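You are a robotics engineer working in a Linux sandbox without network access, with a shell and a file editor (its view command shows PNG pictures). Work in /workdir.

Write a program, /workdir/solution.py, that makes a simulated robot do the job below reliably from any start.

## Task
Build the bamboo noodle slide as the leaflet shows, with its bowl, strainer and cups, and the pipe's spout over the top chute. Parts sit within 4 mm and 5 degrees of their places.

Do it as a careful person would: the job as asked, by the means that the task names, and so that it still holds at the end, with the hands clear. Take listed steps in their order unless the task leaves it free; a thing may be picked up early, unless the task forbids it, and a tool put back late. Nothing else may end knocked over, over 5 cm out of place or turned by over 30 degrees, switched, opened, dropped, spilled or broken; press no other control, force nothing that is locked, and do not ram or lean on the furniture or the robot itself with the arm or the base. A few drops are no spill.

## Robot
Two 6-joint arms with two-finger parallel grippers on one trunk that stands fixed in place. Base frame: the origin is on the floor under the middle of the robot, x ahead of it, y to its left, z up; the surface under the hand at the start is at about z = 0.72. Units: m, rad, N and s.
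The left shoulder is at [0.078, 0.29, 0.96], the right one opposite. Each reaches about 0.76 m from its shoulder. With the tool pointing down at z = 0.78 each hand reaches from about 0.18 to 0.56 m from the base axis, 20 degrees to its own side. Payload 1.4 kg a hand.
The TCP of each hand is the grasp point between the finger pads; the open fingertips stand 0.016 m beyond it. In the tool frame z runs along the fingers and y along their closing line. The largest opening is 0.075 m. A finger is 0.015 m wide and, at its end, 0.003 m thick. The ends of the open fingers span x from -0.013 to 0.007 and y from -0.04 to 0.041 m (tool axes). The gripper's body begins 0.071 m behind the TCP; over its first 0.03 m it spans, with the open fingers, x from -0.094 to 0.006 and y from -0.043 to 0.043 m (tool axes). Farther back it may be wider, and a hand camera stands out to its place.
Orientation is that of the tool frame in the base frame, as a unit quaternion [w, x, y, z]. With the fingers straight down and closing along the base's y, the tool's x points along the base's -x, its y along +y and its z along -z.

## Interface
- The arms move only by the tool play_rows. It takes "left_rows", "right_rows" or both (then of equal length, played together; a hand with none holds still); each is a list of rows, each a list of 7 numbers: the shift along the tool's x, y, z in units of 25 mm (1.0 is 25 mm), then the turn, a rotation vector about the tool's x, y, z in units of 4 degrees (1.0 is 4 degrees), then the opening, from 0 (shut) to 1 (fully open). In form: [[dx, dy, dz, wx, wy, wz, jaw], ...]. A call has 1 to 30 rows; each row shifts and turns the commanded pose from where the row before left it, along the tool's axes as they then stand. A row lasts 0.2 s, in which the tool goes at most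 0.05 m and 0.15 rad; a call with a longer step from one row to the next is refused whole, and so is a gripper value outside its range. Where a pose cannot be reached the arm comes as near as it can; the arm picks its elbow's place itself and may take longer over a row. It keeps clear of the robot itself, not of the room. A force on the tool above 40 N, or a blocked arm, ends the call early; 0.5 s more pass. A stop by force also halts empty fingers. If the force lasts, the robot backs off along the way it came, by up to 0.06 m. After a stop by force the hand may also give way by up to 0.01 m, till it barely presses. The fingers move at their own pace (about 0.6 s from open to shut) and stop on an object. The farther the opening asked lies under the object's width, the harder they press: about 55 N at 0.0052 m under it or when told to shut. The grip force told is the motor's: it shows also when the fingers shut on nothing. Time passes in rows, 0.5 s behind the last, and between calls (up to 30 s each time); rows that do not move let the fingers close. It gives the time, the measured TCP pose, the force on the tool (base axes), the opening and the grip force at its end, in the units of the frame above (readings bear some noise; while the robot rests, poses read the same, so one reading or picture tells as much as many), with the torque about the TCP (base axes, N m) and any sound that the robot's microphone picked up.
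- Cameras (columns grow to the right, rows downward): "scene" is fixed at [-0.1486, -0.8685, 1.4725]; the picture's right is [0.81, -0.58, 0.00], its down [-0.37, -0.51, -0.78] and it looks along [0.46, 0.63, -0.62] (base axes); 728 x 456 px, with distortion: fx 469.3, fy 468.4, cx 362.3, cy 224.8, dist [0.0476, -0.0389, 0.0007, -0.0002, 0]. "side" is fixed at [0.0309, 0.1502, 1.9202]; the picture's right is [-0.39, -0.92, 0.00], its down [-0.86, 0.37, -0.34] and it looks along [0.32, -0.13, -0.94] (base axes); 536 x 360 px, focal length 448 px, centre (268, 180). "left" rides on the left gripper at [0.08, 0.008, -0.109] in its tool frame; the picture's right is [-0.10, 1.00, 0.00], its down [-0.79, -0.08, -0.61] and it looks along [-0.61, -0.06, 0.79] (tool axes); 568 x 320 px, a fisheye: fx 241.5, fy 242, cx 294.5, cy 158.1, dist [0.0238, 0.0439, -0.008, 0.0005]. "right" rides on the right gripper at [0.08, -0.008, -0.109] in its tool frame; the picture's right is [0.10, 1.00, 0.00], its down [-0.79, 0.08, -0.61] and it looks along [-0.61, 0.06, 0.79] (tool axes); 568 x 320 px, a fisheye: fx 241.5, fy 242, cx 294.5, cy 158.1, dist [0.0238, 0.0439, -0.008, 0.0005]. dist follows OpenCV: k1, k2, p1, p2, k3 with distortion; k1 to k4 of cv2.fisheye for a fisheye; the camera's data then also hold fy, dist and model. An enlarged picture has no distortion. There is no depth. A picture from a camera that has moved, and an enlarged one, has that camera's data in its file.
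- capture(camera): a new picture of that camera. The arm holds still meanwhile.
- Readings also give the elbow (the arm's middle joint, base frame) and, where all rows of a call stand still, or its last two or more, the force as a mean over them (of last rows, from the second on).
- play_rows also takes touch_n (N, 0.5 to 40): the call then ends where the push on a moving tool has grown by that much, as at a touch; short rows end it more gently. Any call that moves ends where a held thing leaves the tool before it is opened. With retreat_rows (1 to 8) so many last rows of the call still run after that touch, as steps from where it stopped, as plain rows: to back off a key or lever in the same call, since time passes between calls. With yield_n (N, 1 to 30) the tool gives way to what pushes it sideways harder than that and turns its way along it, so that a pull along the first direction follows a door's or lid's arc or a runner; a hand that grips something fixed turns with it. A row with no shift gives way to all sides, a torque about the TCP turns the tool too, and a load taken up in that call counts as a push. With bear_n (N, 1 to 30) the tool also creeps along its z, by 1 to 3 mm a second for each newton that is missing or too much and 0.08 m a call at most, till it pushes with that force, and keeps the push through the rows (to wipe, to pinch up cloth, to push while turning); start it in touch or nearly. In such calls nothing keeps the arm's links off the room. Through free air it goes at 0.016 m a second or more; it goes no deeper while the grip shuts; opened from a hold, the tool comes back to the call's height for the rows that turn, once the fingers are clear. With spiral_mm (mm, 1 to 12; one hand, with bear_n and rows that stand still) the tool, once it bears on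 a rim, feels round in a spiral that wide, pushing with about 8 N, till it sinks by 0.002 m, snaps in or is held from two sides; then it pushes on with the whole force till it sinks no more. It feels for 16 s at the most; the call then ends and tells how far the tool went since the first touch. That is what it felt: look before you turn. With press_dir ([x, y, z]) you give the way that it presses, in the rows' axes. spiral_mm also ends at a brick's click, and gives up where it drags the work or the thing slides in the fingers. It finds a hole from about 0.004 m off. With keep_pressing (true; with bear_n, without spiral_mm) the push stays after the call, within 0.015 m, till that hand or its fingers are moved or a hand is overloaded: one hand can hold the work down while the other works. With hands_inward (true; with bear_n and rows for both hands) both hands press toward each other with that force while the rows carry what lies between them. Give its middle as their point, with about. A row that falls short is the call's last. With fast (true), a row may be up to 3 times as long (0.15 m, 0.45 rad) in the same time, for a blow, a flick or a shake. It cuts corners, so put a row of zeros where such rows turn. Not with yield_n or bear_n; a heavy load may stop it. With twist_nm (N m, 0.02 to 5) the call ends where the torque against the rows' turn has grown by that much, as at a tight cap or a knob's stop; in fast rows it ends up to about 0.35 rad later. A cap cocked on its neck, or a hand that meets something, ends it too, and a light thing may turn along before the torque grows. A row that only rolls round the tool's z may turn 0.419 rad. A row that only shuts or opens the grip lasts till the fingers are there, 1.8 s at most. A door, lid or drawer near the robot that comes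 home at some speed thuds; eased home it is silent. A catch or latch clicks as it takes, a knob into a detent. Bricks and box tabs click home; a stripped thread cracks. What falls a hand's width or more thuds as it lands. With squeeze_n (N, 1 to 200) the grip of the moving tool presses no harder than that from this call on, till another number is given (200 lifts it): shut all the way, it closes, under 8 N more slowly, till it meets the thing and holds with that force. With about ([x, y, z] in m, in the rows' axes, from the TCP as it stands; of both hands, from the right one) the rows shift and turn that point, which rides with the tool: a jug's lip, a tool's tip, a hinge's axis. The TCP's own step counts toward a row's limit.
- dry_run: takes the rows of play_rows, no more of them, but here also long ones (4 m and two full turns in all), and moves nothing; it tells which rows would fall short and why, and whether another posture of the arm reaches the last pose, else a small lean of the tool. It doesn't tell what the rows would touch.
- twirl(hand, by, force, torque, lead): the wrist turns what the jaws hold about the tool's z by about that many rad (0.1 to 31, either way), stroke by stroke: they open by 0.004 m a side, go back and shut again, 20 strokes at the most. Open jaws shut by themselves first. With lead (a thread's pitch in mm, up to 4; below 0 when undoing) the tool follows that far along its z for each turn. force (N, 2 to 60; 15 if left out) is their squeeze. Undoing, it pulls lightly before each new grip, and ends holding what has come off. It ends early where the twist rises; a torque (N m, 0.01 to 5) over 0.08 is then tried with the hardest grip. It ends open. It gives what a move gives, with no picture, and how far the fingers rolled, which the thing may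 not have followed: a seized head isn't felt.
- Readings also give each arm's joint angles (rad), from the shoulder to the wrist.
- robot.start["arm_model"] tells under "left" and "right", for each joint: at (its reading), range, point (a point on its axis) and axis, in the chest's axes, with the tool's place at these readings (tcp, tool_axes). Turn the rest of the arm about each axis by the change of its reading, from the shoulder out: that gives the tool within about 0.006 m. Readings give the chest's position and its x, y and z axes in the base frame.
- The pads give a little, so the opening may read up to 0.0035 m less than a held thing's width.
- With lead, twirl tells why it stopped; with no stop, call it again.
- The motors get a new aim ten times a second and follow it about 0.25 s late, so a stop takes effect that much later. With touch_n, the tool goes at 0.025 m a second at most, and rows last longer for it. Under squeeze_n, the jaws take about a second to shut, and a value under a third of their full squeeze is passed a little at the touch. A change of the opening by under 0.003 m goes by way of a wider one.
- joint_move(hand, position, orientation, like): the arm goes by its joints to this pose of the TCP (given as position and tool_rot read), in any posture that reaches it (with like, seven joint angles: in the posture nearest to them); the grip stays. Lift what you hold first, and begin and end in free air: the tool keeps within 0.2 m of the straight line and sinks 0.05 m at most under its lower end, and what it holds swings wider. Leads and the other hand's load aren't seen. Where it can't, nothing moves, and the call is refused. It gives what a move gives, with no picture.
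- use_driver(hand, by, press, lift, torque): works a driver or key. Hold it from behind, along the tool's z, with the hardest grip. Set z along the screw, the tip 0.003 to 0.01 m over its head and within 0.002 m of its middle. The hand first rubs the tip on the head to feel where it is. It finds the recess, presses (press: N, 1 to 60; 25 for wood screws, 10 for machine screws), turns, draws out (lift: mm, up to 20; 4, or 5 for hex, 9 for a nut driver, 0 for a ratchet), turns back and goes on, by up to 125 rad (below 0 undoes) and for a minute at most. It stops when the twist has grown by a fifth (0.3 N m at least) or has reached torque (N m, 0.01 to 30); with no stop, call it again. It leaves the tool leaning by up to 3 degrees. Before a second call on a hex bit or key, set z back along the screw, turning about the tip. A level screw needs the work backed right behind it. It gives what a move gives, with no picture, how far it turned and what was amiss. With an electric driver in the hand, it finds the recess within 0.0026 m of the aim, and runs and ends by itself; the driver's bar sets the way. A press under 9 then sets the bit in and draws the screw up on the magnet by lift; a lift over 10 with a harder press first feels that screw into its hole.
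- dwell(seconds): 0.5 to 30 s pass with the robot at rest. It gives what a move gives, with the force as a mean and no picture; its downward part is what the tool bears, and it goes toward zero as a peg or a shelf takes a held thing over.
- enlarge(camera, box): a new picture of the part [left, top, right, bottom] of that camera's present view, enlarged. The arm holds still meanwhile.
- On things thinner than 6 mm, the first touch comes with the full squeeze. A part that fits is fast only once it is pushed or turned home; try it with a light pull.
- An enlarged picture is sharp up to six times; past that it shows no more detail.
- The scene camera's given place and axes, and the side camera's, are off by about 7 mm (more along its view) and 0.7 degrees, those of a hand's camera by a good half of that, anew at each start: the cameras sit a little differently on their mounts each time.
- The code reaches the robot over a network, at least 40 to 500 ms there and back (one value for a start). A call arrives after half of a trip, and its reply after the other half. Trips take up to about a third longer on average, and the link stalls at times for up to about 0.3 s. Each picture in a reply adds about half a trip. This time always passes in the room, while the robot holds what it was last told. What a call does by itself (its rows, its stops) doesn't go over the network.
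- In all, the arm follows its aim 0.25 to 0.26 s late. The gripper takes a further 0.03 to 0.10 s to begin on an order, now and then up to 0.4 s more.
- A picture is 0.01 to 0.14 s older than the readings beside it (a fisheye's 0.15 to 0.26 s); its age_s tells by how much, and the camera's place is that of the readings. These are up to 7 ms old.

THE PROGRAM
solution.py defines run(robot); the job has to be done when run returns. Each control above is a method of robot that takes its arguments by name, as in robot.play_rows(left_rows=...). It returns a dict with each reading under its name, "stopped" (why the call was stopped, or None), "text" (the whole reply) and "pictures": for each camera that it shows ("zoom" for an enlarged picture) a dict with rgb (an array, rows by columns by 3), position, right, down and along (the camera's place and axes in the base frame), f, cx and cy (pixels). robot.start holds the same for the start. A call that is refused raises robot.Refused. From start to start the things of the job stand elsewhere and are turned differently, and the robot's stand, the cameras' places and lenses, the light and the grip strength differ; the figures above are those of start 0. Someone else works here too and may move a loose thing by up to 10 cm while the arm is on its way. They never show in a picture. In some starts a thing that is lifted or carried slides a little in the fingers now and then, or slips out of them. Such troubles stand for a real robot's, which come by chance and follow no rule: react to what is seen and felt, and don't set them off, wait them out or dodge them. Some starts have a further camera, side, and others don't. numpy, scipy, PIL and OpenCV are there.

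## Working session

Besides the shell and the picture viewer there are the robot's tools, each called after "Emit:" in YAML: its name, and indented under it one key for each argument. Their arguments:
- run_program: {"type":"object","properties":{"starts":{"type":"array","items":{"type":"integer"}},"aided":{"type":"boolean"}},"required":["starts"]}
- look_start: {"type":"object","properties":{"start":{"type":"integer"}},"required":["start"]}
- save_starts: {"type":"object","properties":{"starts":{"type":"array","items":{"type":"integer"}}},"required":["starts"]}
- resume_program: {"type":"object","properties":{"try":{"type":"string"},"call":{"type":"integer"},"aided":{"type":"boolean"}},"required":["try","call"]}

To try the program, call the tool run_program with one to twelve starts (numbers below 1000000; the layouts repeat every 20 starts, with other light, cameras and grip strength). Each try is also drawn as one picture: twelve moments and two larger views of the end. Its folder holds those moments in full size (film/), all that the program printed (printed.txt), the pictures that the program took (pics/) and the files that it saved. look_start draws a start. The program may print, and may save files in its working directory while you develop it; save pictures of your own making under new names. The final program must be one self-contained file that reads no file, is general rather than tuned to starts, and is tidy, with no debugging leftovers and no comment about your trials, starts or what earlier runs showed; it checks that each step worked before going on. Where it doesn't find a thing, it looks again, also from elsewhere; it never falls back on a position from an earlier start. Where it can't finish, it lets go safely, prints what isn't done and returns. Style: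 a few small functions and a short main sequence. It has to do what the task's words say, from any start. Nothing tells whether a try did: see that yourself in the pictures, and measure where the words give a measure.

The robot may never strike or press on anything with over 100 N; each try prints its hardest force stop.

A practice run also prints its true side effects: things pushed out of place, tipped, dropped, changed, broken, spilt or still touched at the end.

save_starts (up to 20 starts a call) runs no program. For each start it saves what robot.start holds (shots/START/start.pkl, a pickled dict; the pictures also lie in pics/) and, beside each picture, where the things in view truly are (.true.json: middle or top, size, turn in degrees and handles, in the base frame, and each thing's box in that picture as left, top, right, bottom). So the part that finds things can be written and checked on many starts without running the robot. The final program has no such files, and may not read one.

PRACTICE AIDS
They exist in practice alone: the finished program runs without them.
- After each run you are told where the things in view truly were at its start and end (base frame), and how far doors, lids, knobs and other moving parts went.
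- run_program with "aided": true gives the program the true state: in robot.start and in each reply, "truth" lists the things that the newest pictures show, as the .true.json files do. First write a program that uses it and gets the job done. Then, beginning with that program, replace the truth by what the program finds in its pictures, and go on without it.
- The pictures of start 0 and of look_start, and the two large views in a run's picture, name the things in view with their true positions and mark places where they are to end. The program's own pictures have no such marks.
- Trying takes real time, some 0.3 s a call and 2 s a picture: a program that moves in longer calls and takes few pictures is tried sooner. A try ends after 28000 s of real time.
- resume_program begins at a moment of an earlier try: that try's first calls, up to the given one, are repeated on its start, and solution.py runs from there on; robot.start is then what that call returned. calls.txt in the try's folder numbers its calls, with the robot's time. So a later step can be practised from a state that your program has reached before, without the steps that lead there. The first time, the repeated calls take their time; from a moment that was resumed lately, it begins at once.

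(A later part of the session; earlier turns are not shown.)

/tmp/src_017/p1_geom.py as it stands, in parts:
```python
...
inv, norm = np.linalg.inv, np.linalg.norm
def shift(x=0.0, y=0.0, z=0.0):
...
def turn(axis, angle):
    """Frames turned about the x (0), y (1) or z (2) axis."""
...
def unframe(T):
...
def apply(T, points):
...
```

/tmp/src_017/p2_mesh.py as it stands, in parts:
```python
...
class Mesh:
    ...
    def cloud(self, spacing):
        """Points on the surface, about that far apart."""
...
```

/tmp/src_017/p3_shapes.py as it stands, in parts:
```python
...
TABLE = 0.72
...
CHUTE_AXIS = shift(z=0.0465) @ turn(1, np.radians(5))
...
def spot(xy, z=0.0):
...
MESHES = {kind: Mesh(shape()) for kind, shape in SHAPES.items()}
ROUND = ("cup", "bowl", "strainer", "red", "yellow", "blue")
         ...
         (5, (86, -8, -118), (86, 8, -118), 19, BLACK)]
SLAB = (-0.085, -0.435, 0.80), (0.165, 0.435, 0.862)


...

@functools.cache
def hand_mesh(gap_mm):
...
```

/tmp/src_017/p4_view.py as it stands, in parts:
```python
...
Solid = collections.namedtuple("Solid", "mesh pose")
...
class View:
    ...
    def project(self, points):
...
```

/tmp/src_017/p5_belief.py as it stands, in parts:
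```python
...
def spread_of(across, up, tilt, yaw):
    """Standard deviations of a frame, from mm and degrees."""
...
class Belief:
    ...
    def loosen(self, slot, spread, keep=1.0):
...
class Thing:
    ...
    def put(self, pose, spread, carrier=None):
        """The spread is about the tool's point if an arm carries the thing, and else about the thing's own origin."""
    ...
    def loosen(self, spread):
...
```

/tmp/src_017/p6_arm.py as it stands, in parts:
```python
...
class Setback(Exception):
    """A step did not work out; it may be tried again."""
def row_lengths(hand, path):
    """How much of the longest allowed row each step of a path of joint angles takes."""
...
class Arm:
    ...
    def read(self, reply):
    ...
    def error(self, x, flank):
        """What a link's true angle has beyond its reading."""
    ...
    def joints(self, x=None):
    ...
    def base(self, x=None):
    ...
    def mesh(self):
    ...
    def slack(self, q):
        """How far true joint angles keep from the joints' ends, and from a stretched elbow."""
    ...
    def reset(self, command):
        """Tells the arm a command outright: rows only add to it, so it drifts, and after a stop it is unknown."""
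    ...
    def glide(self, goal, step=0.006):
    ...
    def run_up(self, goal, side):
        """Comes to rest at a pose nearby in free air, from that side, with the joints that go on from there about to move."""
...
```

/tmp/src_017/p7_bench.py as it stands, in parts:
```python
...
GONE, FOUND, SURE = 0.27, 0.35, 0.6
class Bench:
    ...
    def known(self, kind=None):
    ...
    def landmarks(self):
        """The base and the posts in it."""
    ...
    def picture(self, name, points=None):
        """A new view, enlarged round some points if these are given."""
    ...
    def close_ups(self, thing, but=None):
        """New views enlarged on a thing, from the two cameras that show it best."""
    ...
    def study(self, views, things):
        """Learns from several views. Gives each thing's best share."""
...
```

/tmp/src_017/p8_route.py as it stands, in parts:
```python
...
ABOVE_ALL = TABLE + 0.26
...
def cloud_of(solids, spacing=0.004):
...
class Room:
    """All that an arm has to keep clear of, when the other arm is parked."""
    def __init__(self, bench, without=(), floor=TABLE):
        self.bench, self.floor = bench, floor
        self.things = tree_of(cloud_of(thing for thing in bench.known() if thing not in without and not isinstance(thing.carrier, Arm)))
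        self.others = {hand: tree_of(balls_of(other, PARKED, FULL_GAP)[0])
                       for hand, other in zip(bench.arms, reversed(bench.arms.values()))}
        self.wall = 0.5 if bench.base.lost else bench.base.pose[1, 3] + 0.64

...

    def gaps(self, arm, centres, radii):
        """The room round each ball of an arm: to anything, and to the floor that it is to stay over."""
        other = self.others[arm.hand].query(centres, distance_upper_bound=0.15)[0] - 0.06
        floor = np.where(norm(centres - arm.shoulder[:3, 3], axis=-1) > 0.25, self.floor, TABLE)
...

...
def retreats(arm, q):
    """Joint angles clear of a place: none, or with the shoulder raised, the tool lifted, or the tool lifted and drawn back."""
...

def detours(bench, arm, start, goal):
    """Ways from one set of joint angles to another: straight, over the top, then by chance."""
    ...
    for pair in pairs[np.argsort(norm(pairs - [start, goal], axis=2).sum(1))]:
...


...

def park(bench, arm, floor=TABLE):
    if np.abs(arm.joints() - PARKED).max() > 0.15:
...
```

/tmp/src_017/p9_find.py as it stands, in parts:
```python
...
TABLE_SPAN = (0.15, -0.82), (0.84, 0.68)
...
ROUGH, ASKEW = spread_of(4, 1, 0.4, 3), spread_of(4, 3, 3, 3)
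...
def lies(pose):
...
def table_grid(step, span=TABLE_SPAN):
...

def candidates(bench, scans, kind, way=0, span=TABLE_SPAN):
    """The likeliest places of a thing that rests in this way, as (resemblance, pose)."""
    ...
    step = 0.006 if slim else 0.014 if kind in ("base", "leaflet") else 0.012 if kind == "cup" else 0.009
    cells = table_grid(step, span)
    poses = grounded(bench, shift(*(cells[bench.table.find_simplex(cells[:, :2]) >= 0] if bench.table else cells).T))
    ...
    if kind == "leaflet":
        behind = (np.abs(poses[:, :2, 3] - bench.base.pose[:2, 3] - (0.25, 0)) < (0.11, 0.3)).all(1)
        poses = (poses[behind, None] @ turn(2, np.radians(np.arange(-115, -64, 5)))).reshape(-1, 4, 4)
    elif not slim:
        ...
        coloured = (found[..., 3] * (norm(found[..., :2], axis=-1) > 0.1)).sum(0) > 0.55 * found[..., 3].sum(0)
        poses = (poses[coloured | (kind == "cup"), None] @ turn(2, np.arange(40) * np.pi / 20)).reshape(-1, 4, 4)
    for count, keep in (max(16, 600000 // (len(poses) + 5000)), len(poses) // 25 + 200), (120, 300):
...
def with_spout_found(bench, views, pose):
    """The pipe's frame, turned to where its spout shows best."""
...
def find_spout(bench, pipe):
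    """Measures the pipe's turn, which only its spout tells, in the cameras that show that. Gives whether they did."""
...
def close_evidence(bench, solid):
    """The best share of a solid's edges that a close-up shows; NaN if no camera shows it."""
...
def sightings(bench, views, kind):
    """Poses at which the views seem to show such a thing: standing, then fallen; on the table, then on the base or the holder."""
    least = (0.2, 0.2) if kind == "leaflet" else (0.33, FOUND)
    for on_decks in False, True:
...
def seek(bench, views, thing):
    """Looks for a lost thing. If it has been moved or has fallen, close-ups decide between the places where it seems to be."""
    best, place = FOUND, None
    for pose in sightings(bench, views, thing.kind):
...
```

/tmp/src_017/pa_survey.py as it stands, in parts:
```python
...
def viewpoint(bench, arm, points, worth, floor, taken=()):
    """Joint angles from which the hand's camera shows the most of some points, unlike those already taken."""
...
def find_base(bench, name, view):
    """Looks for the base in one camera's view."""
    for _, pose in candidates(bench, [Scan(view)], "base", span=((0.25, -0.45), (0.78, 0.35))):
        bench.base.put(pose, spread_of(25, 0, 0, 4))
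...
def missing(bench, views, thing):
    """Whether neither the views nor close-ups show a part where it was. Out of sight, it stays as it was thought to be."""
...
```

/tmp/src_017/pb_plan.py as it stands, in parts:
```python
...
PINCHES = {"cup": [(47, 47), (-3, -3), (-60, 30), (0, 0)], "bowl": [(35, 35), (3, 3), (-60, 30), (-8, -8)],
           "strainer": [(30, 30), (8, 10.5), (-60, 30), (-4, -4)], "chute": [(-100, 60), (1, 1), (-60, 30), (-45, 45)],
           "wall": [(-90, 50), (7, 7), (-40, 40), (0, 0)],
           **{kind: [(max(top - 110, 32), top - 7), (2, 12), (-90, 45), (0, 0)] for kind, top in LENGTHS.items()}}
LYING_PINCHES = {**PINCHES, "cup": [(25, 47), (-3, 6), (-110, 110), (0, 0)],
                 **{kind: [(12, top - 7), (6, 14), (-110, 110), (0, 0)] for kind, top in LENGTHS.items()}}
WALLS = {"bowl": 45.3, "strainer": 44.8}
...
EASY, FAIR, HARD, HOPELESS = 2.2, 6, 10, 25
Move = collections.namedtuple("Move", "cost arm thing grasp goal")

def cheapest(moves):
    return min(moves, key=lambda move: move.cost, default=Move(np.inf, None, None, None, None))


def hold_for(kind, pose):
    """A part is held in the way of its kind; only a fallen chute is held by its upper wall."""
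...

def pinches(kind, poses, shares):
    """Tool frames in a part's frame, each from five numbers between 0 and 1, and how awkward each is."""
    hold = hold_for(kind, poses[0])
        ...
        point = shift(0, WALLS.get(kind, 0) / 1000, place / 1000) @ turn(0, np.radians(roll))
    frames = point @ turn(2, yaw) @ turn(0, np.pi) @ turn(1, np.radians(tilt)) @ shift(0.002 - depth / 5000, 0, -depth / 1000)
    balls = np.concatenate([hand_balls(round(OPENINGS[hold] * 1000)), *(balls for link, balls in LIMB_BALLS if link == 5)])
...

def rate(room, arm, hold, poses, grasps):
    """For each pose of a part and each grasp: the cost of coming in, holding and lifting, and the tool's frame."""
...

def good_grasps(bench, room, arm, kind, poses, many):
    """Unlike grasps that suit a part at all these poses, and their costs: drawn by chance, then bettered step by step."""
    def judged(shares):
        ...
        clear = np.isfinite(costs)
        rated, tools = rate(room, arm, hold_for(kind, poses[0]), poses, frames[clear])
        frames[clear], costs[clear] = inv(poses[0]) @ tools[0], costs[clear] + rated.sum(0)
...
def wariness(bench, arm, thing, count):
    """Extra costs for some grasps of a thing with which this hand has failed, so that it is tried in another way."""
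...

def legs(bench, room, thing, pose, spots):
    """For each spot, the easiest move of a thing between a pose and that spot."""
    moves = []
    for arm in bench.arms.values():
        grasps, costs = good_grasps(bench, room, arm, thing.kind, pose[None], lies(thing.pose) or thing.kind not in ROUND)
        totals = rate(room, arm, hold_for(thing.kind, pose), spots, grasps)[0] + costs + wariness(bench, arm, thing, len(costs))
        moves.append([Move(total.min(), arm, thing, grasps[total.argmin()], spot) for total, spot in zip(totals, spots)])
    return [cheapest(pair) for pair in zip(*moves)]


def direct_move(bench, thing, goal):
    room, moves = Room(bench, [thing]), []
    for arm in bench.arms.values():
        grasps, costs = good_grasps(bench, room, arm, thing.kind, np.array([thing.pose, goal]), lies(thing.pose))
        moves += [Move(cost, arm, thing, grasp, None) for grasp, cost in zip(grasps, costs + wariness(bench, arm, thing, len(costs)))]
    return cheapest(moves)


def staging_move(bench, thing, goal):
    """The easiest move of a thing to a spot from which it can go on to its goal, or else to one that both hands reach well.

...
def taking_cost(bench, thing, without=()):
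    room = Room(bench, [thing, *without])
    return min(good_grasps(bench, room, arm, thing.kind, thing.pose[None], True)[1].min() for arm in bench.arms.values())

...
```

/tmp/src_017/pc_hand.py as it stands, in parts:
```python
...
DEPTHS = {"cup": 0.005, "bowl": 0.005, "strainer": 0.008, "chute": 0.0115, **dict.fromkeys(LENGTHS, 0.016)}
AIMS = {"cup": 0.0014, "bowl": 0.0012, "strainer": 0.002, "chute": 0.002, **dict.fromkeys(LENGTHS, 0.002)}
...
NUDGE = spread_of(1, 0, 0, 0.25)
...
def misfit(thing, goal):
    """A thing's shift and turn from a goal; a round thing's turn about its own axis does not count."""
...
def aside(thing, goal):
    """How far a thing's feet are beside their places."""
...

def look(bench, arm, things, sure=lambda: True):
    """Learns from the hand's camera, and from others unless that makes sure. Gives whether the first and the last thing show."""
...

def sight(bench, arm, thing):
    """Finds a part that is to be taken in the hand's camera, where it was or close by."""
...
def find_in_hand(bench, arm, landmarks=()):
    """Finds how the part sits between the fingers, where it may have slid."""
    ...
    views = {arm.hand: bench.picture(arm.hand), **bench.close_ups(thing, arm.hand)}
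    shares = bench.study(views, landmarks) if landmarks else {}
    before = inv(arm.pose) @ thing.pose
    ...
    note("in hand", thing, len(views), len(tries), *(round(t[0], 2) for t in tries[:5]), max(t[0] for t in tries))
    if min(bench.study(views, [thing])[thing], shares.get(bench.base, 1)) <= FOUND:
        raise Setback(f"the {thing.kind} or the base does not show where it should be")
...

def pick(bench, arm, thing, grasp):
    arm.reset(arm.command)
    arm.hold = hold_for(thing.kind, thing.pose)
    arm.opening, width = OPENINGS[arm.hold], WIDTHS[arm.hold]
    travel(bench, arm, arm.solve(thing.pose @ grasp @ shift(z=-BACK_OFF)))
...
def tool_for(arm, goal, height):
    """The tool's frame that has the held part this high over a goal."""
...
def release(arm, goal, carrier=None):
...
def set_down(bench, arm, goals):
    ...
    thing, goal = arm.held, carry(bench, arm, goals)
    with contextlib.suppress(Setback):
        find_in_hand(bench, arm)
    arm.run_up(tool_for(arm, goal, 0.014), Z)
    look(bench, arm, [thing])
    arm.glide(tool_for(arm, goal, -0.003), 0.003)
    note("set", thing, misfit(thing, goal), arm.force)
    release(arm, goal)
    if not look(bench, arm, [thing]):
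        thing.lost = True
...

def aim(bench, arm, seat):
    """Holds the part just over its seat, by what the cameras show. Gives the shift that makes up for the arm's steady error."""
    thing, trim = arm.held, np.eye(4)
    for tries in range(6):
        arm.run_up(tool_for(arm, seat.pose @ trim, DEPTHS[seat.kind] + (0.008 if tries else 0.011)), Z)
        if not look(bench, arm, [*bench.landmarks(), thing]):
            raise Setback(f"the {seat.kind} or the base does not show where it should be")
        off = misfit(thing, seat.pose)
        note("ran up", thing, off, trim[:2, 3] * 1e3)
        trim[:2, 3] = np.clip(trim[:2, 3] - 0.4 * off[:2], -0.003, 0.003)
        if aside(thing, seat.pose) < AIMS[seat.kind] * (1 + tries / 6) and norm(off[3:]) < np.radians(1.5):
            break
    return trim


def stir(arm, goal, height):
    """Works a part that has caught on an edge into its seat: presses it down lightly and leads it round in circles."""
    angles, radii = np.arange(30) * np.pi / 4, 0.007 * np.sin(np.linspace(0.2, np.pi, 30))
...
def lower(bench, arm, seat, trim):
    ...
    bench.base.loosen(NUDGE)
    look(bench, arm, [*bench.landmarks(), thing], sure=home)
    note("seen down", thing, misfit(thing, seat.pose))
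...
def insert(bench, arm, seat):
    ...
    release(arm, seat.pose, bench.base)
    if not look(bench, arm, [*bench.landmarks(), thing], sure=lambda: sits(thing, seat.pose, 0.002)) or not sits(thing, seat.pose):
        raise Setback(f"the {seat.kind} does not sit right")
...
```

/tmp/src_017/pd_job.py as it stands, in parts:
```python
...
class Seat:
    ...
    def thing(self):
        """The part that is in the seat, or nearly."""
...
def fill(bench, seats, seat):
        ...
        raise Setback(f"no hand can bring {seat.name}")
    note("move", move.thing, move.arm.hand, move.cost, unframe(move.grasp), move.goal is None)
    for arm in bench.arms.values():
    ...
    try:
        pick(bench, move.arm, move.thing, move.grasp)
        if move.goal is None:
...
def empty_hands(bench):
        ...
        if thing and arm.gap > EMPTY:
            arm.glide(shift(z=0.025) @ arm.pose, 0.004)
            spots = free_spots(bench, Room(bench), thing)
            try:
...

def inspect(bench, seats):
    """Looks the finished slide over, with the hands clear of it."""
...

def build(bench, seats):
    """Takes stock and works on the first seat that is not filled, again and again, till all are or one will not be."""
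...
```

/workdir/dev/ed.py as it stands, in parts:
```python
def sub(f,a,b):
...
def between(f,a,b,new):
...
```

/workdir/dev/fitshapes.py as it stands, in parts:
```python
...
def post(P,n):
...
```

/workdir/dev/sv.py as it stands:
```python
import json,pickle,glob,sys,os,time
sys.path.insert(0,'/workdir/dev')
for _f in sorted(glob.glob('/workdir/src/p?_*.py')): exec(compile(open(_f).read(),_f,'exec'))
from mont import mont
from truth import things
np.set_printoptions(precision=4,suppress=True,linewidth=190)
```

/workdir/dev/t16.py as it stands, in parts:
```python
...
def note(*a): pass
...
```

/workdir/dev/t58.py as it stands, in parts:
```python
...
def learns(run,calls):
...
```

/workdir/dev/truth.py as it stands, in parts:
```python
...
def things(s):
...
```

```bash
cd /workdir/dev; cat > /tmp/e4.py <<'E'
from ed import *
# ---- routes
between('p8_route.py','def detours(','def park(','''class Route:
    """A search for a way to some joint angles that leaves an arm and its load a share of the room they should have."""

    def __init__(self, room, arm, goal, share):
        self.room, self.arm, self.share, self.ends = room, arm, share, np.array([arm.joints(), goal])
        self.load = apply(inv(arm.pose) @ arm.held.pose, arm.held.mesh.cloud(0.012)) if arm.held else None
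        self.at_ends, self.slack = self.clearance(self.ends), min(0.04, *arm.slack(self.ends)) - 0.001

    def clearance(self, q):
        return self.room.clearance(self.arm, q, max(self.arm.gap, self.arm.opening), self.load)

    def advance(self, a, b):
        """Gives b if the way there from a is free, and else a point short of where it is not. Less room does near the ends."""
        path = np.linspace(a, b, int(row_lengths(self.arm.hand, np.linspace(a, b, 8)).sum() / 0.3) + 2)
        apart = np.abs(path[:, None] - self.ends).max(-1, keepdims=True)
        need = np.minimum((self.at_ends - 0.004 + 0.04 * apart).min(1), 0.03)
        free = (self.clearance(path) > need - (1 - self.share) * np.abs(need)).all(1) & (self.arm.slack(path) > self.slack)
        return b if free[1:].all() else path[int(0.8 * free[1:].argmin())]

    def branches(self, dice):
        """Pairs of free ways, one from each end: first over the top, then from two trees that grow by chance."""
        trees = [[[end, self.advance(end, q)] for q in retreats(self.arm, end)] for end in self.ends]
        yield from sorted(itertools.product(*trees), key=lambda pair: sum(norm(b - a) for a, b in pair))
        for _ in range(300):
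            for tree, other in trees, trees[::-1]:
                target = tree[dice.integers(len(tree))][-1] + dice.normal(0, dice.uniform(0.1, 0.5), 6)
                for growing in tree, other:
                    way = min(growing, key=lambda way: norm(way[-1] - target))
                    target = self.advance(way[-1], target)
                    growing += [[*way, target]] if norm(target - way[-1]) > 0.02 else []
                yield trees[0][-1], trees[1][-1]

    def corners(self, dice):
        """The corners of a free way, without those that can be cut; None if none is found."""
        for first, second in self.branches(dice):
            if self.advance(first[-1], second[-1]) is second[-1]:
                way, kept = [*first, *second[::-1]], [0]
                while kept[-1] < len(way) - 1:
                    at = kept[-1]
                    kept.append(next((k for k in range(len(way) - 1, at + 1, -1) if self.advance(way[at], way[k]) is way[k]), at + 1))
                return [way[k] for k in kept[1:]]


def travel(bench, arm, goal, floor=TABLE):
    """Takes an arm to some true joint angles by a way that keeps it and its load clear of everything."""
    room = Room(bench, floor=floor)
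    for share in (1, 0.75, 0.5) if np.isfinite(goal).all() else ():
        corners = Route(room, arm, goal, share).corners(bench.dice)
        if corners:
            return arm.travel(corners, share * (0.6 if arm.held else 0.8))
    raise Setback(f"the {arm.hand} arm has no free way")


''')
# ---- where to search
sub('p9_find.py','def candidates(bench, scans, kind, way=0, span=TABLE_SPAN):','''def span_for(bench, kind):
    """The part of the table to search: the base is ahead, the leaflet behind that, and the holder under the longer posts."""
    posts = [post.pose[:2, 3] for post in bench.known("yellow") + bench.known("blue")]
    if kind == "holder" and posts:
        return np.median(posts, 0) + [[-0.07], [0.07]]
    if kind == "leaflet":
        return bench.base.pose[:2, 3] + [(0.14, -0.3), (0.36, 0.3)]
    return ((0.25, -0.45), (0.78, 0.35)) if kind == "base" else TABLE_SPAN


def candidates(bench, scans, kind, way=0):''')
sub('p9_find.py','cells = table_grid(step, span)','cells = table_grid(step, span_for(bench, kind))')
sub('p9_find.py','''        behind = (np.abs(poses[:, :2, 3] - bench.base.pose[:2, 3] - (0.25, 0)) < (0.11, 0.3)).all(1)
        poses = (poses[behind, None] @''','''        poses = (poses[:, None] @''')
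sub('p9_find.py','poses[coloured | (kind == "cup"), None]','poses[coloured | (kind in ("cup", "holder")), None]')
sub('p9_find.py','least = (0.2, 0.2) if kind == "leaflet" else (0.33, FOUND)','least = {"leaflet": (0.2, 0.2), "holder": (0.2, FOUND)}.get(kind, (0.33, FOUND))')
sub('pa_survey.py',', "base", span=((0.25, -0.45), (0.78, 0.35)))',', "base")')
between('p9_find.py','    best, place = FOUND, None',None,'''    best, place, first = FOUND, None, thing.anchor is None
    for pose in sightings(bench, views, thing.kind):
        pose = with_spout_found(bench, views, pose) if thing.kind == "pipe" else pose
        share = np.nan if first else close_evidence(bench, Solid(thing.mesh, pose))
        note("sighted", thing, pose[:3, 3], pose[2, 2], share)
        if share > best or (np.isnan(share) and place is None):
            best, place = np.fmax(share, best), pose
        if share > SURE or first:
            break
    if place is not None:
        thing.put(place, ASKEW if lies(place) and not first else ROUGH)
        thing.lost = False


''')
E
PYTHONPATH=. python /tmp/e4.py; export OMP_NUM_THREADS=1; (python t55.py 117:119:2 117:551:13 117:755:13 111:495:13 111:540:13 111:587:13 | grep -v -E "tool|slack" > /tmp/a.txt &); python t57.py 017_start117 017_start105 017_start110 017_start118 017_start119 017_start104 015_start36 015_start38 016_start63; sleep 20; cat /tmp/a.txt
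```

```text
017_start117 true [(array([0.45]), np.float32(0.56)), (array([0.36]), np.float32(0.53))]
   0.47 [-1.6928  3.3138  0.0172] 0.57
   0.41 [-17.945   -0.156   10.3089] 0.37
   0.40 [  -3.5652    3.6188 -179.4076] 0.53
   0.37 [ -23.5554   -6.2928 -164.2472] 0.27
   0.32 [-27.1079   3.9608 161.0182] 0.3
2.9640910625457764
017_start105 true [(array([0.42]), np.float32(0.54)), (array([0.34]), np.float32(0.51))]
   0.50 [-1.7791 -7.7766  0.312 ] 0.57
   0.44 [ -2.8387  -9.4056 179.7521] 0.55
   0.40 [-29.404   -3.5565 160.8568] 0.27
   0.38 [-29.7097  -9.6538 -19.3144] 0.24
   0.31 [ 17.6253 -22.464  -51.6817] 0.25
2.790726661682129
017_start110 true [(array([0.45]), np.float32(0.53)), (array([0.39]), np.float32(0.51))]
   0.46 [ 0.8258  1.191  -0.5588] 0.54
   0.43 [-12.744    1.6039 171.9355] 0.31
   0.39 [-29.3446   2.9868 -20.2646] 0.28
   0.39 [-20.4861  -6.9959  14.2708] 0.29
   0.38 [ -36.7595   -4.8732 -170.1542] 0.26
2.731140613555908
017_start118 true [(array([0.47]), np.float32(0.59)), (array([0.42]), np.float32(0.56))]
   0.56 [-2.4889 -8.7393 -0.5054] 0.62
   0.52 [-15.8997 -12.1272  -8.5277] 0.35
   0.51 [ -3.1723  -7.5116 178.6471] 0.57
   0.44 [ -22.6196  -18.2934 -165.6025] 0.27
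   0.43 [-34.0395  -8.3335 159.8625] 0.27
2.7144761085510254
017_start119 true [(array([0.51]), np.float32(0.54)), (array([0.46]), np.float32(0.48))]
   0.52 [ 0.0282 -1.2352 -0.3169] 0.54
   0.47 [-15.1719  -6.7144  -8.5203] 0.28
   0.46 [ -1.5061  -0.3476 179.9412] 0.48
   0.43 [-27.0942   1.5341 161.164 ] 0.27
   0.41 [-35.316   42.4784  32.3943] 0.22
2.790853261947632
017_start104 true [(array([0.58]), np.float32(0.52)), (array([0.47]), np.float32(0.5))]
   0.59 [-2.2001 -0.5853 -0.7287] 0.51
   0.53 [-12.711   -3.3872  -8.5335] 0.29
   0.52 [  -7.0858   -0.4547 -179.7225] 0.48
   0.49 [-30.907    4.1656 161.78  ] 0.26
   0.46 [-6.7229 25.984  -0.5371] 0.33
2.696930170059204
015_start36 true [(array([0.41]), np.float32(0.5)), (array([0.32]), np.float32(0.49))]
   0.42 [-1.6854  1.5763 -0.1329] 0.5
   0.35 [-18.2214  -2.6689  10.4269] 0.32
   0.34 [-14.7488  -2.5219 171.6994] 0.27
   0.33 [ 17.9605  -7.7791 -27.4798] 0.22
   0.32 [  1.0026  -8.8033 137.8156] 0.27
2.7549030780792236
015_start38 true [(array([0.41]), np.float32(0.51)), (array([0.35]), np.float32(0.47))]
   0.48 [-4.6688 -7.6818  1.6742] 0.52
   0.48 [-4.0592 -7.8996  1.8057] 0.53
   0.42 [ -4.2119  -8.9479 179.2679] 0.49
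   0.40 [  -6.7639  -10.0607 -177.114 ] 0.5
   0.34 [-32.711   -8.9445 159.8193] 0.25
2.4822163581848145
016_start63 true [(array([0.43]), np.float32(0.43)), (array([0.33]), np.float32(0.42))]
   0.46 [-10.7415  -4.7179  -1.0505] 0.44
   0.43 [-12.5103  -2.8567   6.4964] 0.42
   0.41 [-17.0917  -2.8552 174.0331] 0.32
   0.39 [ -44.204    -7.1858 -171.132 ] 0.22
   0.39 [-40.095   -7.8165 -20.9216] 0.2
2.5974812507629395
117:119:2 start [-0.6616  0.3046  2.2725  0.5747  1.1879 -1.1439] goal [ 0.2871  0.5486  1.7984  0.5206  1.3453 -0.4105] 
  OK [[-0.7765  0.2025  2.3834  0.4788  1.0826 -1.4462]
 [-1.0636  0.2401  1.9088  0.2498  1.13   -1.629 ]
 [-0.1562  0.164   1.2     0.5902  1.2648 -0.8472]
 [ 0.2455  0.333   1.586   0.958   1.3343 -0.4517]
 [ 0.2871  0.5486  1.7984  0.5206  1.3453 -0.4105]]
  t 4.441033601760864
117:551:13 start [ 1.0554  1.3522  0.6526 -0.431   1.3876  0.0204] goal [-0.0118  0.652   1.9969 -1.0615  0.6793 -0.0018] 
  OK [[ 0.7827  1.1304  1.0045 -0.5479  1.2104  0.0329]
 [ 0.6867  0.8336  1.2189 -0.5803  1.0953  0.1644]
 [ 0.5951  0.7328  1.3087 -0.8105  0.9067 -0.4441]
 [-0.665   0.2984  2.005  -0.6863  0.5578  0.5091]
 [-0.0118  0.652   1.9969 -1.0615  0.6793 -0.0018]]
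  t 2.147721529006958
117:755:13 start [ 1.2013  0.7193  1.2134  1.4895  1.8498 -0.782 ] goal [0.0545 1.0233 0.6201 1.3607 1.1906 1.993 ] 
  OK [[ 0.9249  0.1923  1.0942  1.1986  1.2794 -0.3433]
 [-0.3472  0.7436  0.6333  0.6227  1.1211  1.5975]
 [ 0.0545  1.0233  0.6201  1.3607  1.1906  1.993 ]]
  t 1.43379807472229
111:495:13 start [ 1.0498  1.1056  1.0741 -0.336   1.1473 -0.0994] goal [ 0.2173  0.8151  1.5594 -0.4542  0.8255 -0.2362] 
  OK [[ 0.8196  0.9148  1.1887 -0.3935  1.0591 -0.1993]
 [ 0.7515  0.791   1.2411 -0.4212  0.9579 -0.2018]
 [-0.0939  0.1015  1.7303  0.5445  0.6308  0.3416]
 [ 0.2173  0.8151  1.5594 -0.4542  0.8255 -0.2362]]
  t 2.2327301502227783
111:540:13 start [ 1.0344  0.9863  1.1561 -0.3211  1.3779 -0.0323] goal [ 0.1959  0.7602  1.485  -0.3038  0.7408 -0.2669] 
  OK [[ 0.5355  0.3375  1.8791  0.057   0.5149  0.1183]
 [-0.3066  0.7015  1.6654  0.0158  0.5561  0.1428]
 [ 0.1959  0.7602  1.485  -0.3038  0.7408 -0.2669]]
  t 6.268091678619385
111:587:13 start [ 1.0357  0.8171  1.2579 -0.07    1.4458 -0.0353] goal [ 0.1933  0.8614  1.0557  0.3681  0.6866 -0.5714] 
  OK [[ 0.9059  0.7342  1.3527 -0.2215  1.2601  0.0475]
 [ 0.9125  0.7104  1.3524 -0.2184  1.2631  0.0414]
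 [-0.4198  0.1711  0.6124  1.2851  0.4724 -0.4588]
 [ 0.1933  0.8614  1.0557  0.3681  0.6866 -0.5714]]
  t 1.8726425170898438
```

```bash
cd /workdir/dev; python - <<'E'
from t58 import *
ims=[]
for run,c in (('017_start117',679),('017_start111',475),('017_start107',432),('017_start118',434)):
  for s,B,view,ths in learns(run,range(c-10,c+1)):
    if s['name']=='scene' and 'dist' in view.picture and np.any(view.picture['dist']):
        im=view.picture['rgb'][:,:,::-1].copy()
        a=np.linspace(0,2*np.pi,40); P=[np.c_[-.02+.05*np.cos(a),.05*np.sin(a),z+0*a] for z in (.86,1,1.15,1.3)]
        bx,by=B.base.pose[:2,3]; t=np.linspace(0,1,80)
        P+=[np.c_[bx+.33+0*t,-.8+1.5*t,z+0*t] for z in (.72,1.0)]+[np.c_[.1+.8*t,by+.64+0*t,z+0*t] for z in (.72,)]+[np.c_[.1+.8*t,-.85+0*t,z+0*t] for z in (.72,)]
        for u in view.project(np.concatenate(P)): cv2.circle(im,tuple(np.round(u).astype(int)),1,(255,0,255),-1)
        ims.append(cv2.resize(im,(728,456))); break
cv2.imwrite('/tmp/v.png',np.vstack([np.hstack(ims[:2]),np.hstack(ims[2:])]))
E
```

```text
Traceback (most recent call last):
  File "<stdin>", line 12, in <module>
ValueError: all the input array dimensions except for the concatenation axis must match exactly, but along dimension 1, the array at index 0 has size 1456 and the array at index 1 has size 728
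```

View /tmp/v.png

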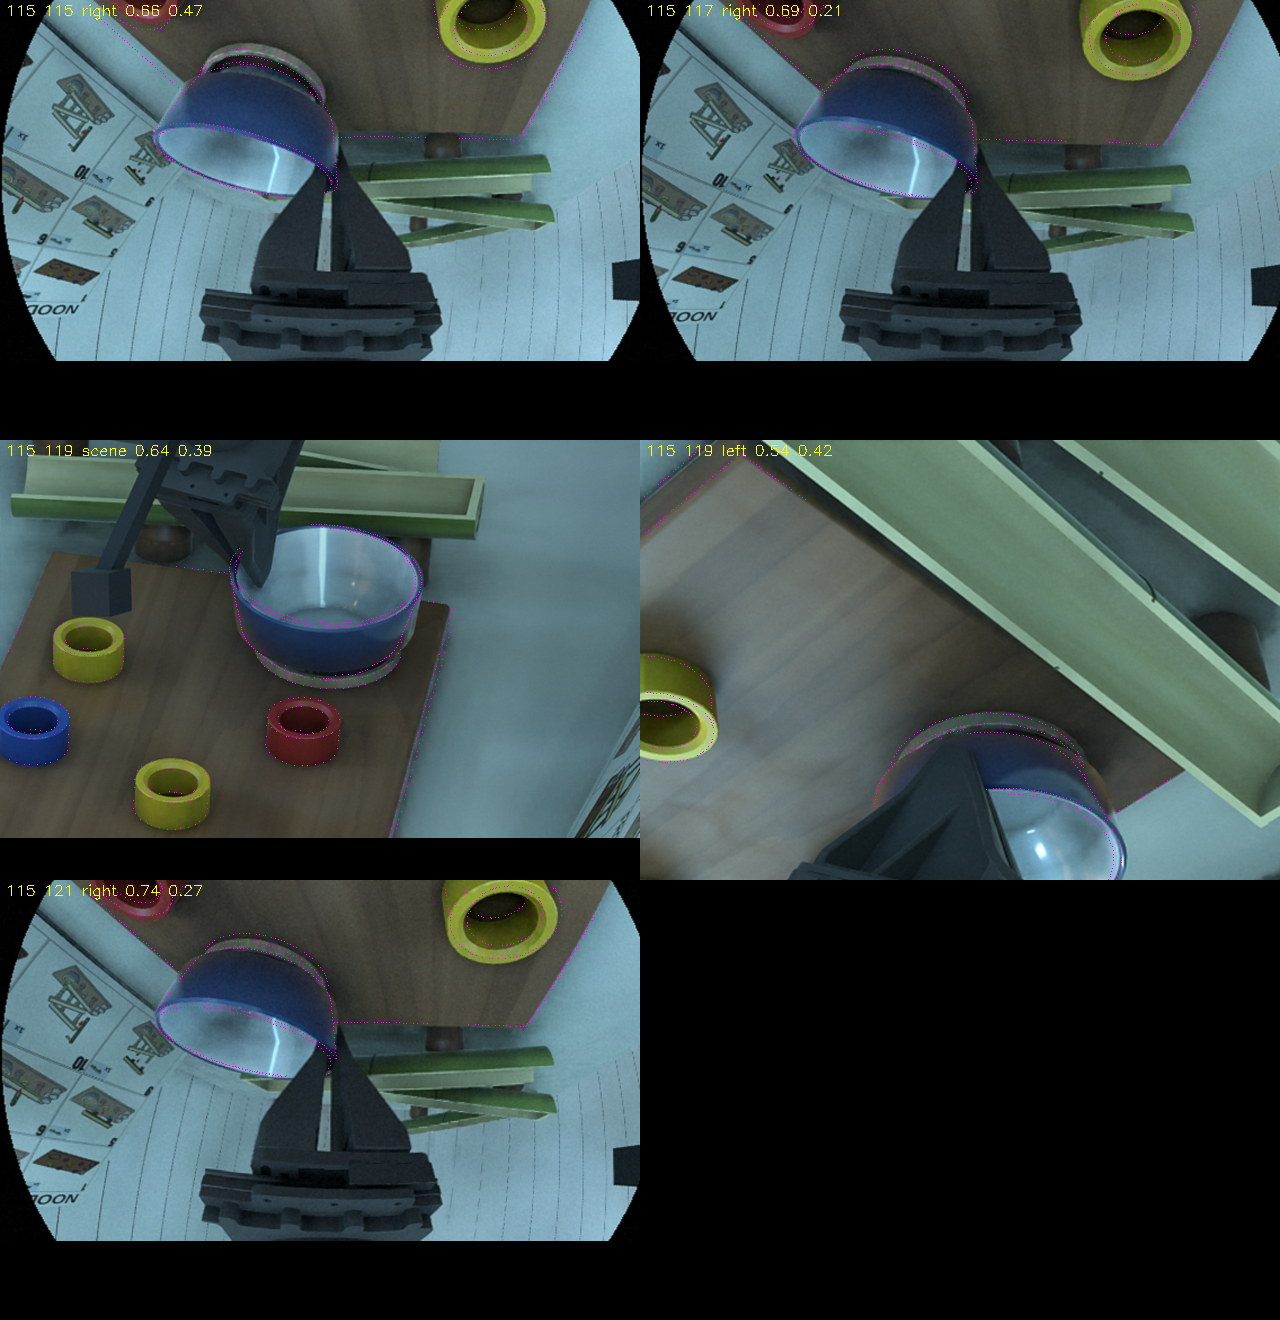

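```bash
cd /workdir/dev; python - <<'E'
from t58 import *
ims=[]
for run,c in (('017_start117',679),('017_start111',475),('017_start107',395),('017_start118',345),('017_start102',371),('017_start112',392)):
  for s,B,view,ths in learns(run,range(c-10,c+1)):
    if s['name']=='scene' and 'dist' in view.picture and np.any(view.picture['dist']):
        im=view.picture['rgb'][:,:,::-1].copy()
        a=np.linspace(0,2*np.pi,40); P=[np.c_[-.02+.05*np.cos(a),.05*np.sin(a),z+0*a] for z in (.86,1,1.15,1.3)]
        bx,by=B.base.pose[:2,3]; t=np.linspace(0,1,80)
        P+=[np.c_[bx+.33+0*t,-.8+1.5*t,z+0*t] for z in (.72,1.0)]+[np.c_[.1+.8*t,by+.64+0*t,z+0*t] for z in (.72,)]+[np.c_[.1+.8*t,-.85+0*t,z+0*t] for z in (.72,)]
        for u in view.project(np.concatenate(P)): cv2.circle(im,tuple(np.round(u).astype(int)),1,(255,0,255),-1)
        ims.append(cv2.resize(im,(640,400))); break
ims+=[0*ims[0]]*(6-len(ims))
cv2.imwrite('/tmp/v.png',np.vstack([np.hstack(ims[i:i+2]) for i in (0,2,4)]))
E
```

```text
(no output)
```

View /tmp/v.png

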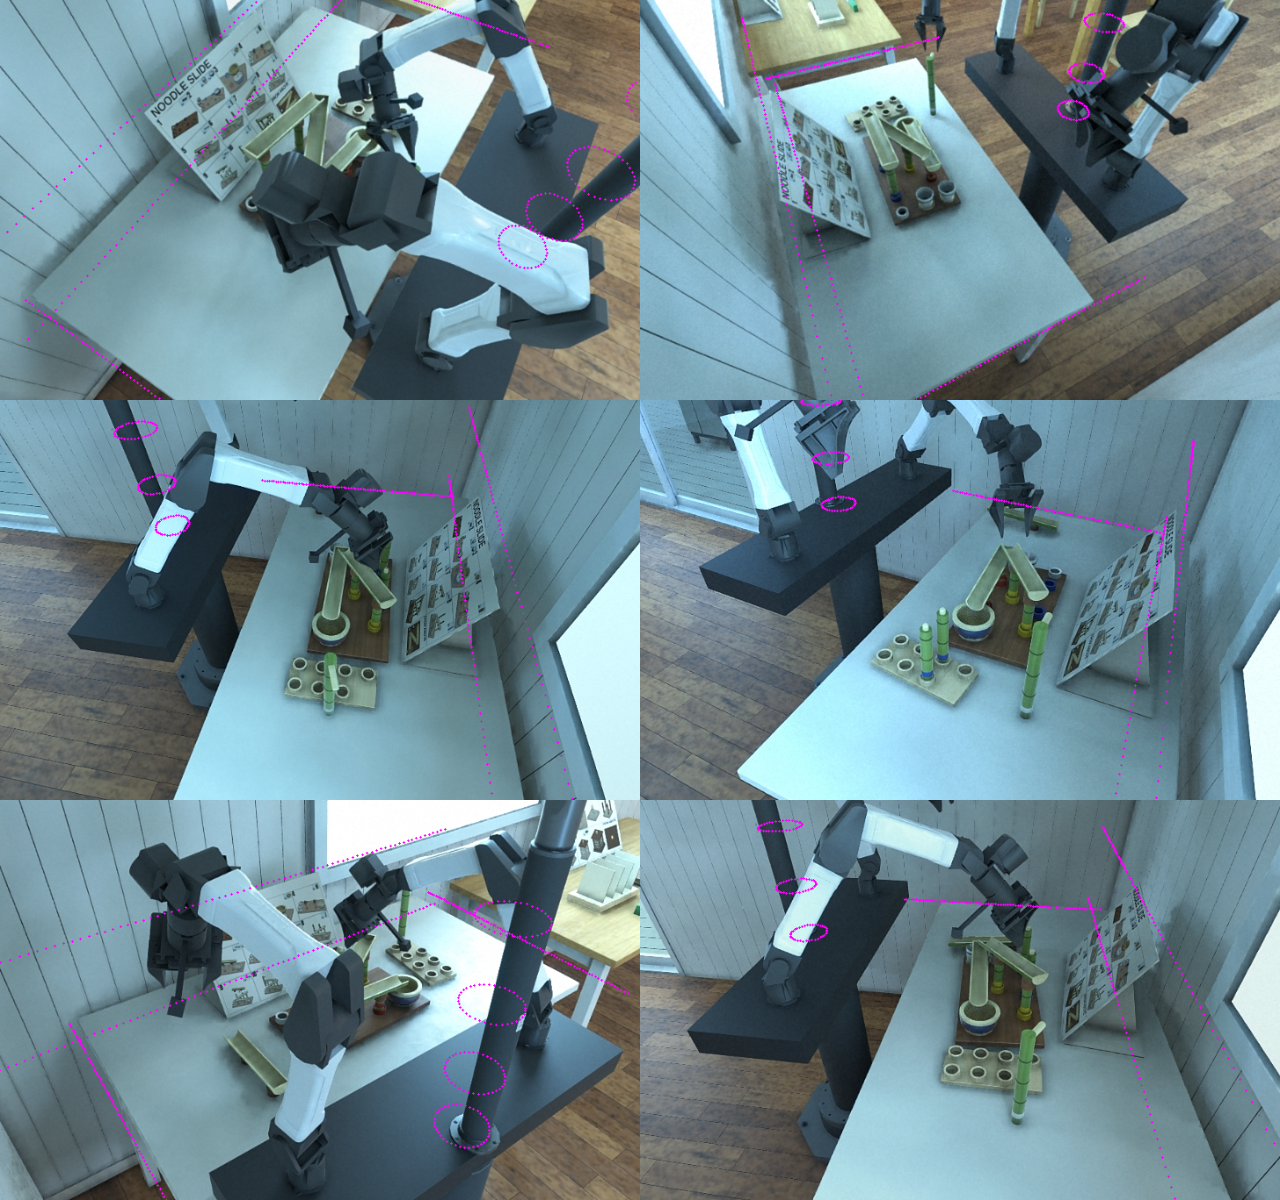

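```bash
cd /workdir/dev; cat > /tmp/e5.py <<'E'
from ed import *
sub('p3_shapes.py','''SLAB = (-0.085, -0.435, 0.80), (0.165, 0.435, 0.862)
''','''# The boxes round the slab that bears the arms, and round its mast.
TRUNK = [((-0.085, -0.435, 0.80), (0.165, 0.435, 0.862)), ((-0.07, -0.03, 0.80), (-0.01, 0.03, 2.0))]
''')
between('p8_route.py','        self.wall = 0.5','    def gaps(','''        self.walls = (0.8, 0.5) if bench.base.lost else bench.base.pose[:2, 3] + (0.36, 0.64)

    def free(self, points):
        """The distance to the nearest thing, to the robot's trunk and to the walls behind and beside the table, up to 8 cm."""
        trunk = np.min([norm(points - np.clip(points, *box), axis=-1) for box in TRUNK], 0) - 0.006
        near = np.minimum(self.things.query(points, distance_upper_bound=0.08)[0], 0.08)
        return np.minimum(np.minimum(near, trunk), (self.walls - points[..., :2]).min(-1))

''')
# ---- holds
sub('pb_plan.py','''"chute": [(-100, 60), (1, 1), (-60, 30), (-45, 45)],
           "wall": [(-90, 50), (7, 7), (-40, 40), (0, 0)],''','''"chute": [(-100, 60), (1, 1), (-60, 30), (-19, 19)],
           "wall": [(-90, 50), (0, 0), (-55, 40), (22, 36)],''')
sub('pb_plan.py','"cost arm thing grasp goal"','"cost arm thing hold grasp goal"')
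sub('pb_plan.py','Move(np.inf, None, None, None, None)','Move(np.inf, *[None] * 5)')
between('pb_plan.py','def hold_for(','@functools.cache','''def hands_and_holds(bench, thing):
    """A part is held in the way of its kind. A chute may also be pinched by one wall, and a fallen one only so."""
    holds = [thing.kind] if thing.kind != "chute" else ["wall"] if lies(thing.pose) else ["chute", "wall"]
    return itertools.product(bench.arms.values(), holds)


''')
between('pb_plan.py','def pinches(','    frames = point @','''def pinches(kind, hold, poses, shares):
    """Tool frames in a part's frame, each from five numbers between 0 and 1, and how awkward each is."""
    low, high = np.transpose((LYING_PINCHES if lies(poses).all() else PINCHES)[hold])
    place, depth, tilt, roll = (low + shares[:, :4] * (high - low)).T
    yaw = np.pi * (np.round(shares[:, 4] * 3) if kind in ("chute", *WALLS) else 2 * shares[:, 4])
    costs = (tilt / 110) ** 2 + np.maximum(depth - 4, 0) / 12 + (kind == "chute") * ((place + 20) / 70) ** 2
    if hold == "wall":
        # The inner finger lies along a chord of the trough, from the rim to the fingertip.
        side, chord = np.where(shares[:, 4] < 0.5, -1, 1), np.radians(roll)
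        point = CHUTE_AXIS @ shift(place / 1000) @ turn(0, -side * chord) @ shift(0, side * (0.0115 + 0.0095 * np.cos(chord)))
        depth = 16 - 19 * np.sin(chord)
        costs += 1 + ((roll - 27) / 12) ** 2
    elif hold == "chute":
        # From the side, the fingers have to reach past the far rim, and to meet that first.
        point = CHUTE_AXIS @ shift(place / 1000) @ turn(0, np.radians(roll)) @ shift(0, -roll * np.abs(roll) / 460e3, -np.abs(roll) / 4.4e3)
        costs += (roll / 18) ** 2
    else:
        point = shift(0, WALLS.get(kind, 0) / 1000, place / 1000) @ turn(0, np.radians(roll))
''')
sub('pb_plan.py','def good_grasps(bench, room, arm, kind, poses, many):','def good_grasps(bench, room, arm, kind, hold, poses, many):')
sub('pb_plan.py','pinches(kind, poses, shares)\n        clear','pinches(kind, hold, poses, shares)\n        clear')
sub('pb_plan.py','rate(room, arm, hold_for(kind, poses[0]), poses,','rate(room, arm, hold, poses,')
between('pb_plan.py','def legs(','def staging_move(','''def legs(bench, room, thing, pose, spots):
    """For each spot, the easiest move of a thing between a pose and that spot."""
    moves, many = [], lies(thing.pose) or thing.kind not in ROUND
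    for arm, hold in hands_and_holds(bench, thing):
        grasps, costs = good_grasps(bench, room, arm, thing.kind, hold, pose[None], many)
        totals = rate(room, arm, hold, spots, grasps)[0] + costs + wariness(bench, arm, thing, len(costs))
        moves.append([Move(total.min(), arm, thing, hold, grasps[total.argmin()], spot) for total, spot in zip(totals, spots)])
    return [cheapest(options) for options in zip(*moves)]


def direct_move(bench, thing, goal):
    room, moves = Room(bench, [thing]), []
    for arm, hold in hands_and_holds(bench, thing):
        grasps, costs = good_grasps(bench, room, arm, thing.kind, hold, np.array([thing.pose, goal]), lies(thing.pose))
        costs += wariness(bench, arm, thing, len(costs))
        moves += [Move(cost, arm, thing, hold, grasp, None) for grasp, cost in zip(grasps, costs)]
    return cheapest(moves)


''')
sub('pb_plan.py','''    return min(good_grasps(bench, room, arm, thing.kind, thing.pose[None], True)[1].min() for arm in bench.arms.values())''',
'''    return min(good_grasps(bench, room, arm, thing.kind, hold, thing.pose[None], True)[1].min()
               for arm, hold in hands_and_holds(bench, thing))''')
between('pc_hand.py','def pick(','    arm.opening, width','''def pick(bench, arm, thing, hold, grasp):
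    arm.reset(arm.command)
    arm.hold = hold
''')
sub('pd_job.py','pick(bench, move.arm, move.thing, move.grasp)','pick(bench, move.arm, move.thing, move.hold, move.grasp)')
sub('pd_job.py','move.cost, unframe(move.grasp), move.goal','move.cost, move.hold, unframe(move.grasp), move.goal')
E
PYTHONPATH=. python /tmp/e5.py; cat t16.py; grep -n "SLAB" ../src/*.py *.py | head
```

```text
from fake import *
def note(*a): pass
def setup(n):
    r=Fake(n); b=Bench(r)
    for k,T in r.parts: t=next(t for t in b.things if t.lost and t.kind==k); t.put(T,np.zeros(6)); t.lost=False
    b.base=b.known('base')[0]; P=cloud_of(b.known(),.015); b.safe=Delaunay(P[P[:,2]<TABLE+.008,:2]); return b
if __name__=='__main__':
  for n in map(int,sys.argv[1:]):
    b=setup(n); seats=leaflet_steps(b); out=[]; t=time.time()
    for s in seats:
        for _ in range(7):
            placed=[o.thing for o in seats]; loose=[th for th in b.known() if th.kind in WIDTHS and th not in placed]; ths=[th for th in loose if th.kind==s.kind]; t0=time.time()
            m=best_move(b,ths,shift(z=max(-2*PRESSES[s.kind],0))@s.pose,loose)
            if m.cost>HOPELESS: out.append('%s:FAIL%.0f'%(s.kind,m.cost)); m=Move(0,None,ths[0],None,None); break
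            out.append('%s:%s%.1f%s%s'%(m.thing.kind[:3],m.arm.hand[0],m.cost,'' if m.goal is None else '>' if m.goal[2,2]>.5 else '_','(%.0fs)'%(time.time()-t0) if time.time()-t0>5 else ''))
            if m.goal is None: break
            m.thing.put(m.goal,np.zeros(6))
        m.thing.put(s.pose,np.zeros(6))
    print(n,'%.0fs'%(time.time()-t),*out,flush=True)
```

```bash
cd /workdir/dev; cat > /tmp/e6.py <<'E'
from ed import *
between('pc_hand.py','def look(','def sight(','''def look(bench, arm, thing, landmarks=(), sure=lambda: True):
    """Learns from the hand's camera, and from others unless that makes sure. Gives whether the thing and a landmark show."""
    def shown(shares):
        return shares[thing] > FOUND and max((shares[landmark] for landmark in landmarks), default=1) > FOUND

    things = [*landmarks, thing]
    shares = bench.study({arm.hand: bench.picture(arm.hand)}, things)
    if not (shown(shares) and sure()):
        closer = bench.study(bench.close_ups(thing, arm.hand), things)
        shares = {one: max(shares[one], closer[one]) for one in things}
    if thing.kind == "pipe":
        find_spout(bench, thing)
    return shown(shares)


''')
sub('pc_hand.py','''    if min(bench.study(views, [thing])[thing], shares.get(bench.base, 1)) <= FOUND:''','''    if min(bench.study(views, [thing])[thing], max(shares.values(), default=1)) <= FOUND:''')
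sub('pc_hand.py','''    shares = bench.study(views, landmarks) if landmarks else {}''','''    shares = bench.study(views, landmarks) if landmarks else {}''')
sub('pc_hand.py','''    look(bench, arm, [thing])
    arm.glide(tool_for(arm, goal, -0.003), 0.003)
    note("set", thing, misfit(thing, goal), arm.force)
    release(arm, goal)
    if not look(bench, arm, [thing]):''','''    look(bench, arm, thing)
    arm.glide(tool_for(arm, goal, -0.003), 0.003)
    note("set", thing, misfit(thing, goal), arm.force)
    if thing.pose[2, 3] > goal[2, 3] + 0.008:
        raise Setback(f"the {thing.kind} does not come down to the table")
    release(arm, goal)
    if not look(bench, arm, thing):''')
between('pc_hand.py','def aim(','def stir(','''def aim(bench, arm, seat):
    """Holds the part just over its seat, by what the cameras show. Gives the shift that makes up for the arm's steady error."""
    thing, trim, sag = arm.held, np.eye(4), 0
    for tries in range(6):
        height = DEPTHS[seat.kind] + (0.008 if tries else 0.011)
        arm.run_up(tool_for(arm, seat.pose @ trim, height + sag), Z)
        if not look(bench, arm, thing, bench.landmarks()):
            find_in_hand(bench, arm, bench.landmarks())
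        off = misfit(thing, seat.pose)
        note("ran up", thing, off, trim[:2, 3] * 1e3)
        trim[:2, 3], sag = np.clip(trim[:2, 3] - 0.4 * off[:2], -0.003, 0.003), np.clip(sag + 0.7 * (height - off[2]), 0, 0.008)
        if aside(thing, seat.pose) < AIMS[seat.kind] * (1 + tries / 6) and norm(off[3:]) < np.radians(1.5):
            break
    return trim


''')
sub('pc_hand.py','look(bench, arm, [*bench.landmarks(), thing], sure=home)','look(bench, arm, thing, bench.landmarks(), sure=home)')
sub('pc_hand.py','look(bench, arm, [*bench.landmarks(), thing], sure=lambda','look(bench, arm, thing, bench.landmarks(), sure=lambda')
sub('pd_job.py','''            arm.glide(shift(z=0.025) @ arm.pose, 0.004)
''','''            with contextlib.suppress(Setback):
                arm.glide(shift(z=0.025) @ arm.pose, 0.004)
''')
between('pd_job.py','def inspect(','def build(','''def check_spout(bench, pipe):
    """Measures the turn of the pipe in its seat, from closer by if need be. If the spout is not there, it is sought all round."""
    if find_spout(bench, pipe):
        return
    for arm in bench.arms.values():
        spout = apply(pipe.pose, MESHES["spout"].cloud(0.02))
        travel(bench, arm, viewpoint(bench, arm, spout, np.ones(len(spout)), ABOVE_ALL)[0], ABOVE_ALL)
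        found = find_spout(bench, pipe)
        if not found:
            pipe.put(with_spout_found(bench, [bench.picture(arm.hand)], pipe.pose), NUDGE, bench.base)
            found = find_spout(bench, pipe)
        park(bench, arm, ABOVE_ALL)
        if found:
            return
    raise Setback("the spout's turn cannot be seen")


def inspect(bench, seats):
    """Looks the finished slide over, with the hands clear of it."""
    for arm in bench.arms.values():
        park(bench, arm)
    points, pipe = cloud_of([seat.thing for seat in seats], 0.03)[1:], seats[-1].thing
    things = {seat: seat.thing for seat in seats if not seat.covered}
    for thing in things.values():
        thing.loosen(spread_of(1, 1, 0.7, 0.7))
    views = {name: bench.picture(name, points) for name in bench.cameras}
    bench.study(views, [*bench.landmarks(), *(thing for thing in things.values() if thing is not pipe)])
    for seat, thing in things.items():
        if not seat.filled:
            thing.loosen(spread_of(2, 2, 1.5, 1.5))
            bench.study(bench.close_ups(thing), [bench.base, thing])
        thing.lost = missing(bench, views.values(), thing)
    check_spout(bench, pipe)
    for seat, thing in things.items():
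        note("final", thing, thing.lost, misfit(thing, seat.pose))
        if not seat.filled:
            raise Setback(f"{seat.name} is out of place")


''')
E
PYTHONPATH=. python /tmp/e6.py; sed -i 's/m=Move(0,None,ths\[0\],None,None)/m=Move(0,None,ths[0],None,None,None)/; s/%(m.thing.kind\[:3\],m.arm.hand/%(m.hold[:3],m.arm.hand/' t16.py; grep -h final ../runs/017_*/notes.txt | awk '{print $4,$5,$6,$7,$8,$10,$11,$12}' | column -c 200; for r in ../runs/017_*; do python - $r <<'E'
import sys
L=open(sys.argv[1]+'/notes.txt').read().split('\n'); a=[i for i,l in enumerate(L) if 'released pipe' in l]
print(sys.argv[1][-3:], a and (L[a[-1]].split()[:2], L[-2].split()[:2]))
E
done
```

```text
102 []
104 (['589', '1261s'], ['602', '1272s'])
105 (['545', '980s'], ['557', '990s'])
107 []
110 (['542', '877s'], ['555', '885s'])
111 (['667', '1084s'], ['680', '1096s'])
112 (['551', '906s'], ['564', '913s'])
113 (['629', '996s'], ['642', '1003s'])
115 (['546', '882s'], ['558', '888s'])
117 (['675', '1142s'], ['756', '1238s'])
118 (['671', '1108s'], ['684', '1117s'])
119 (['482', '860s'], ['495', '870s'])bash: column: command not found
```

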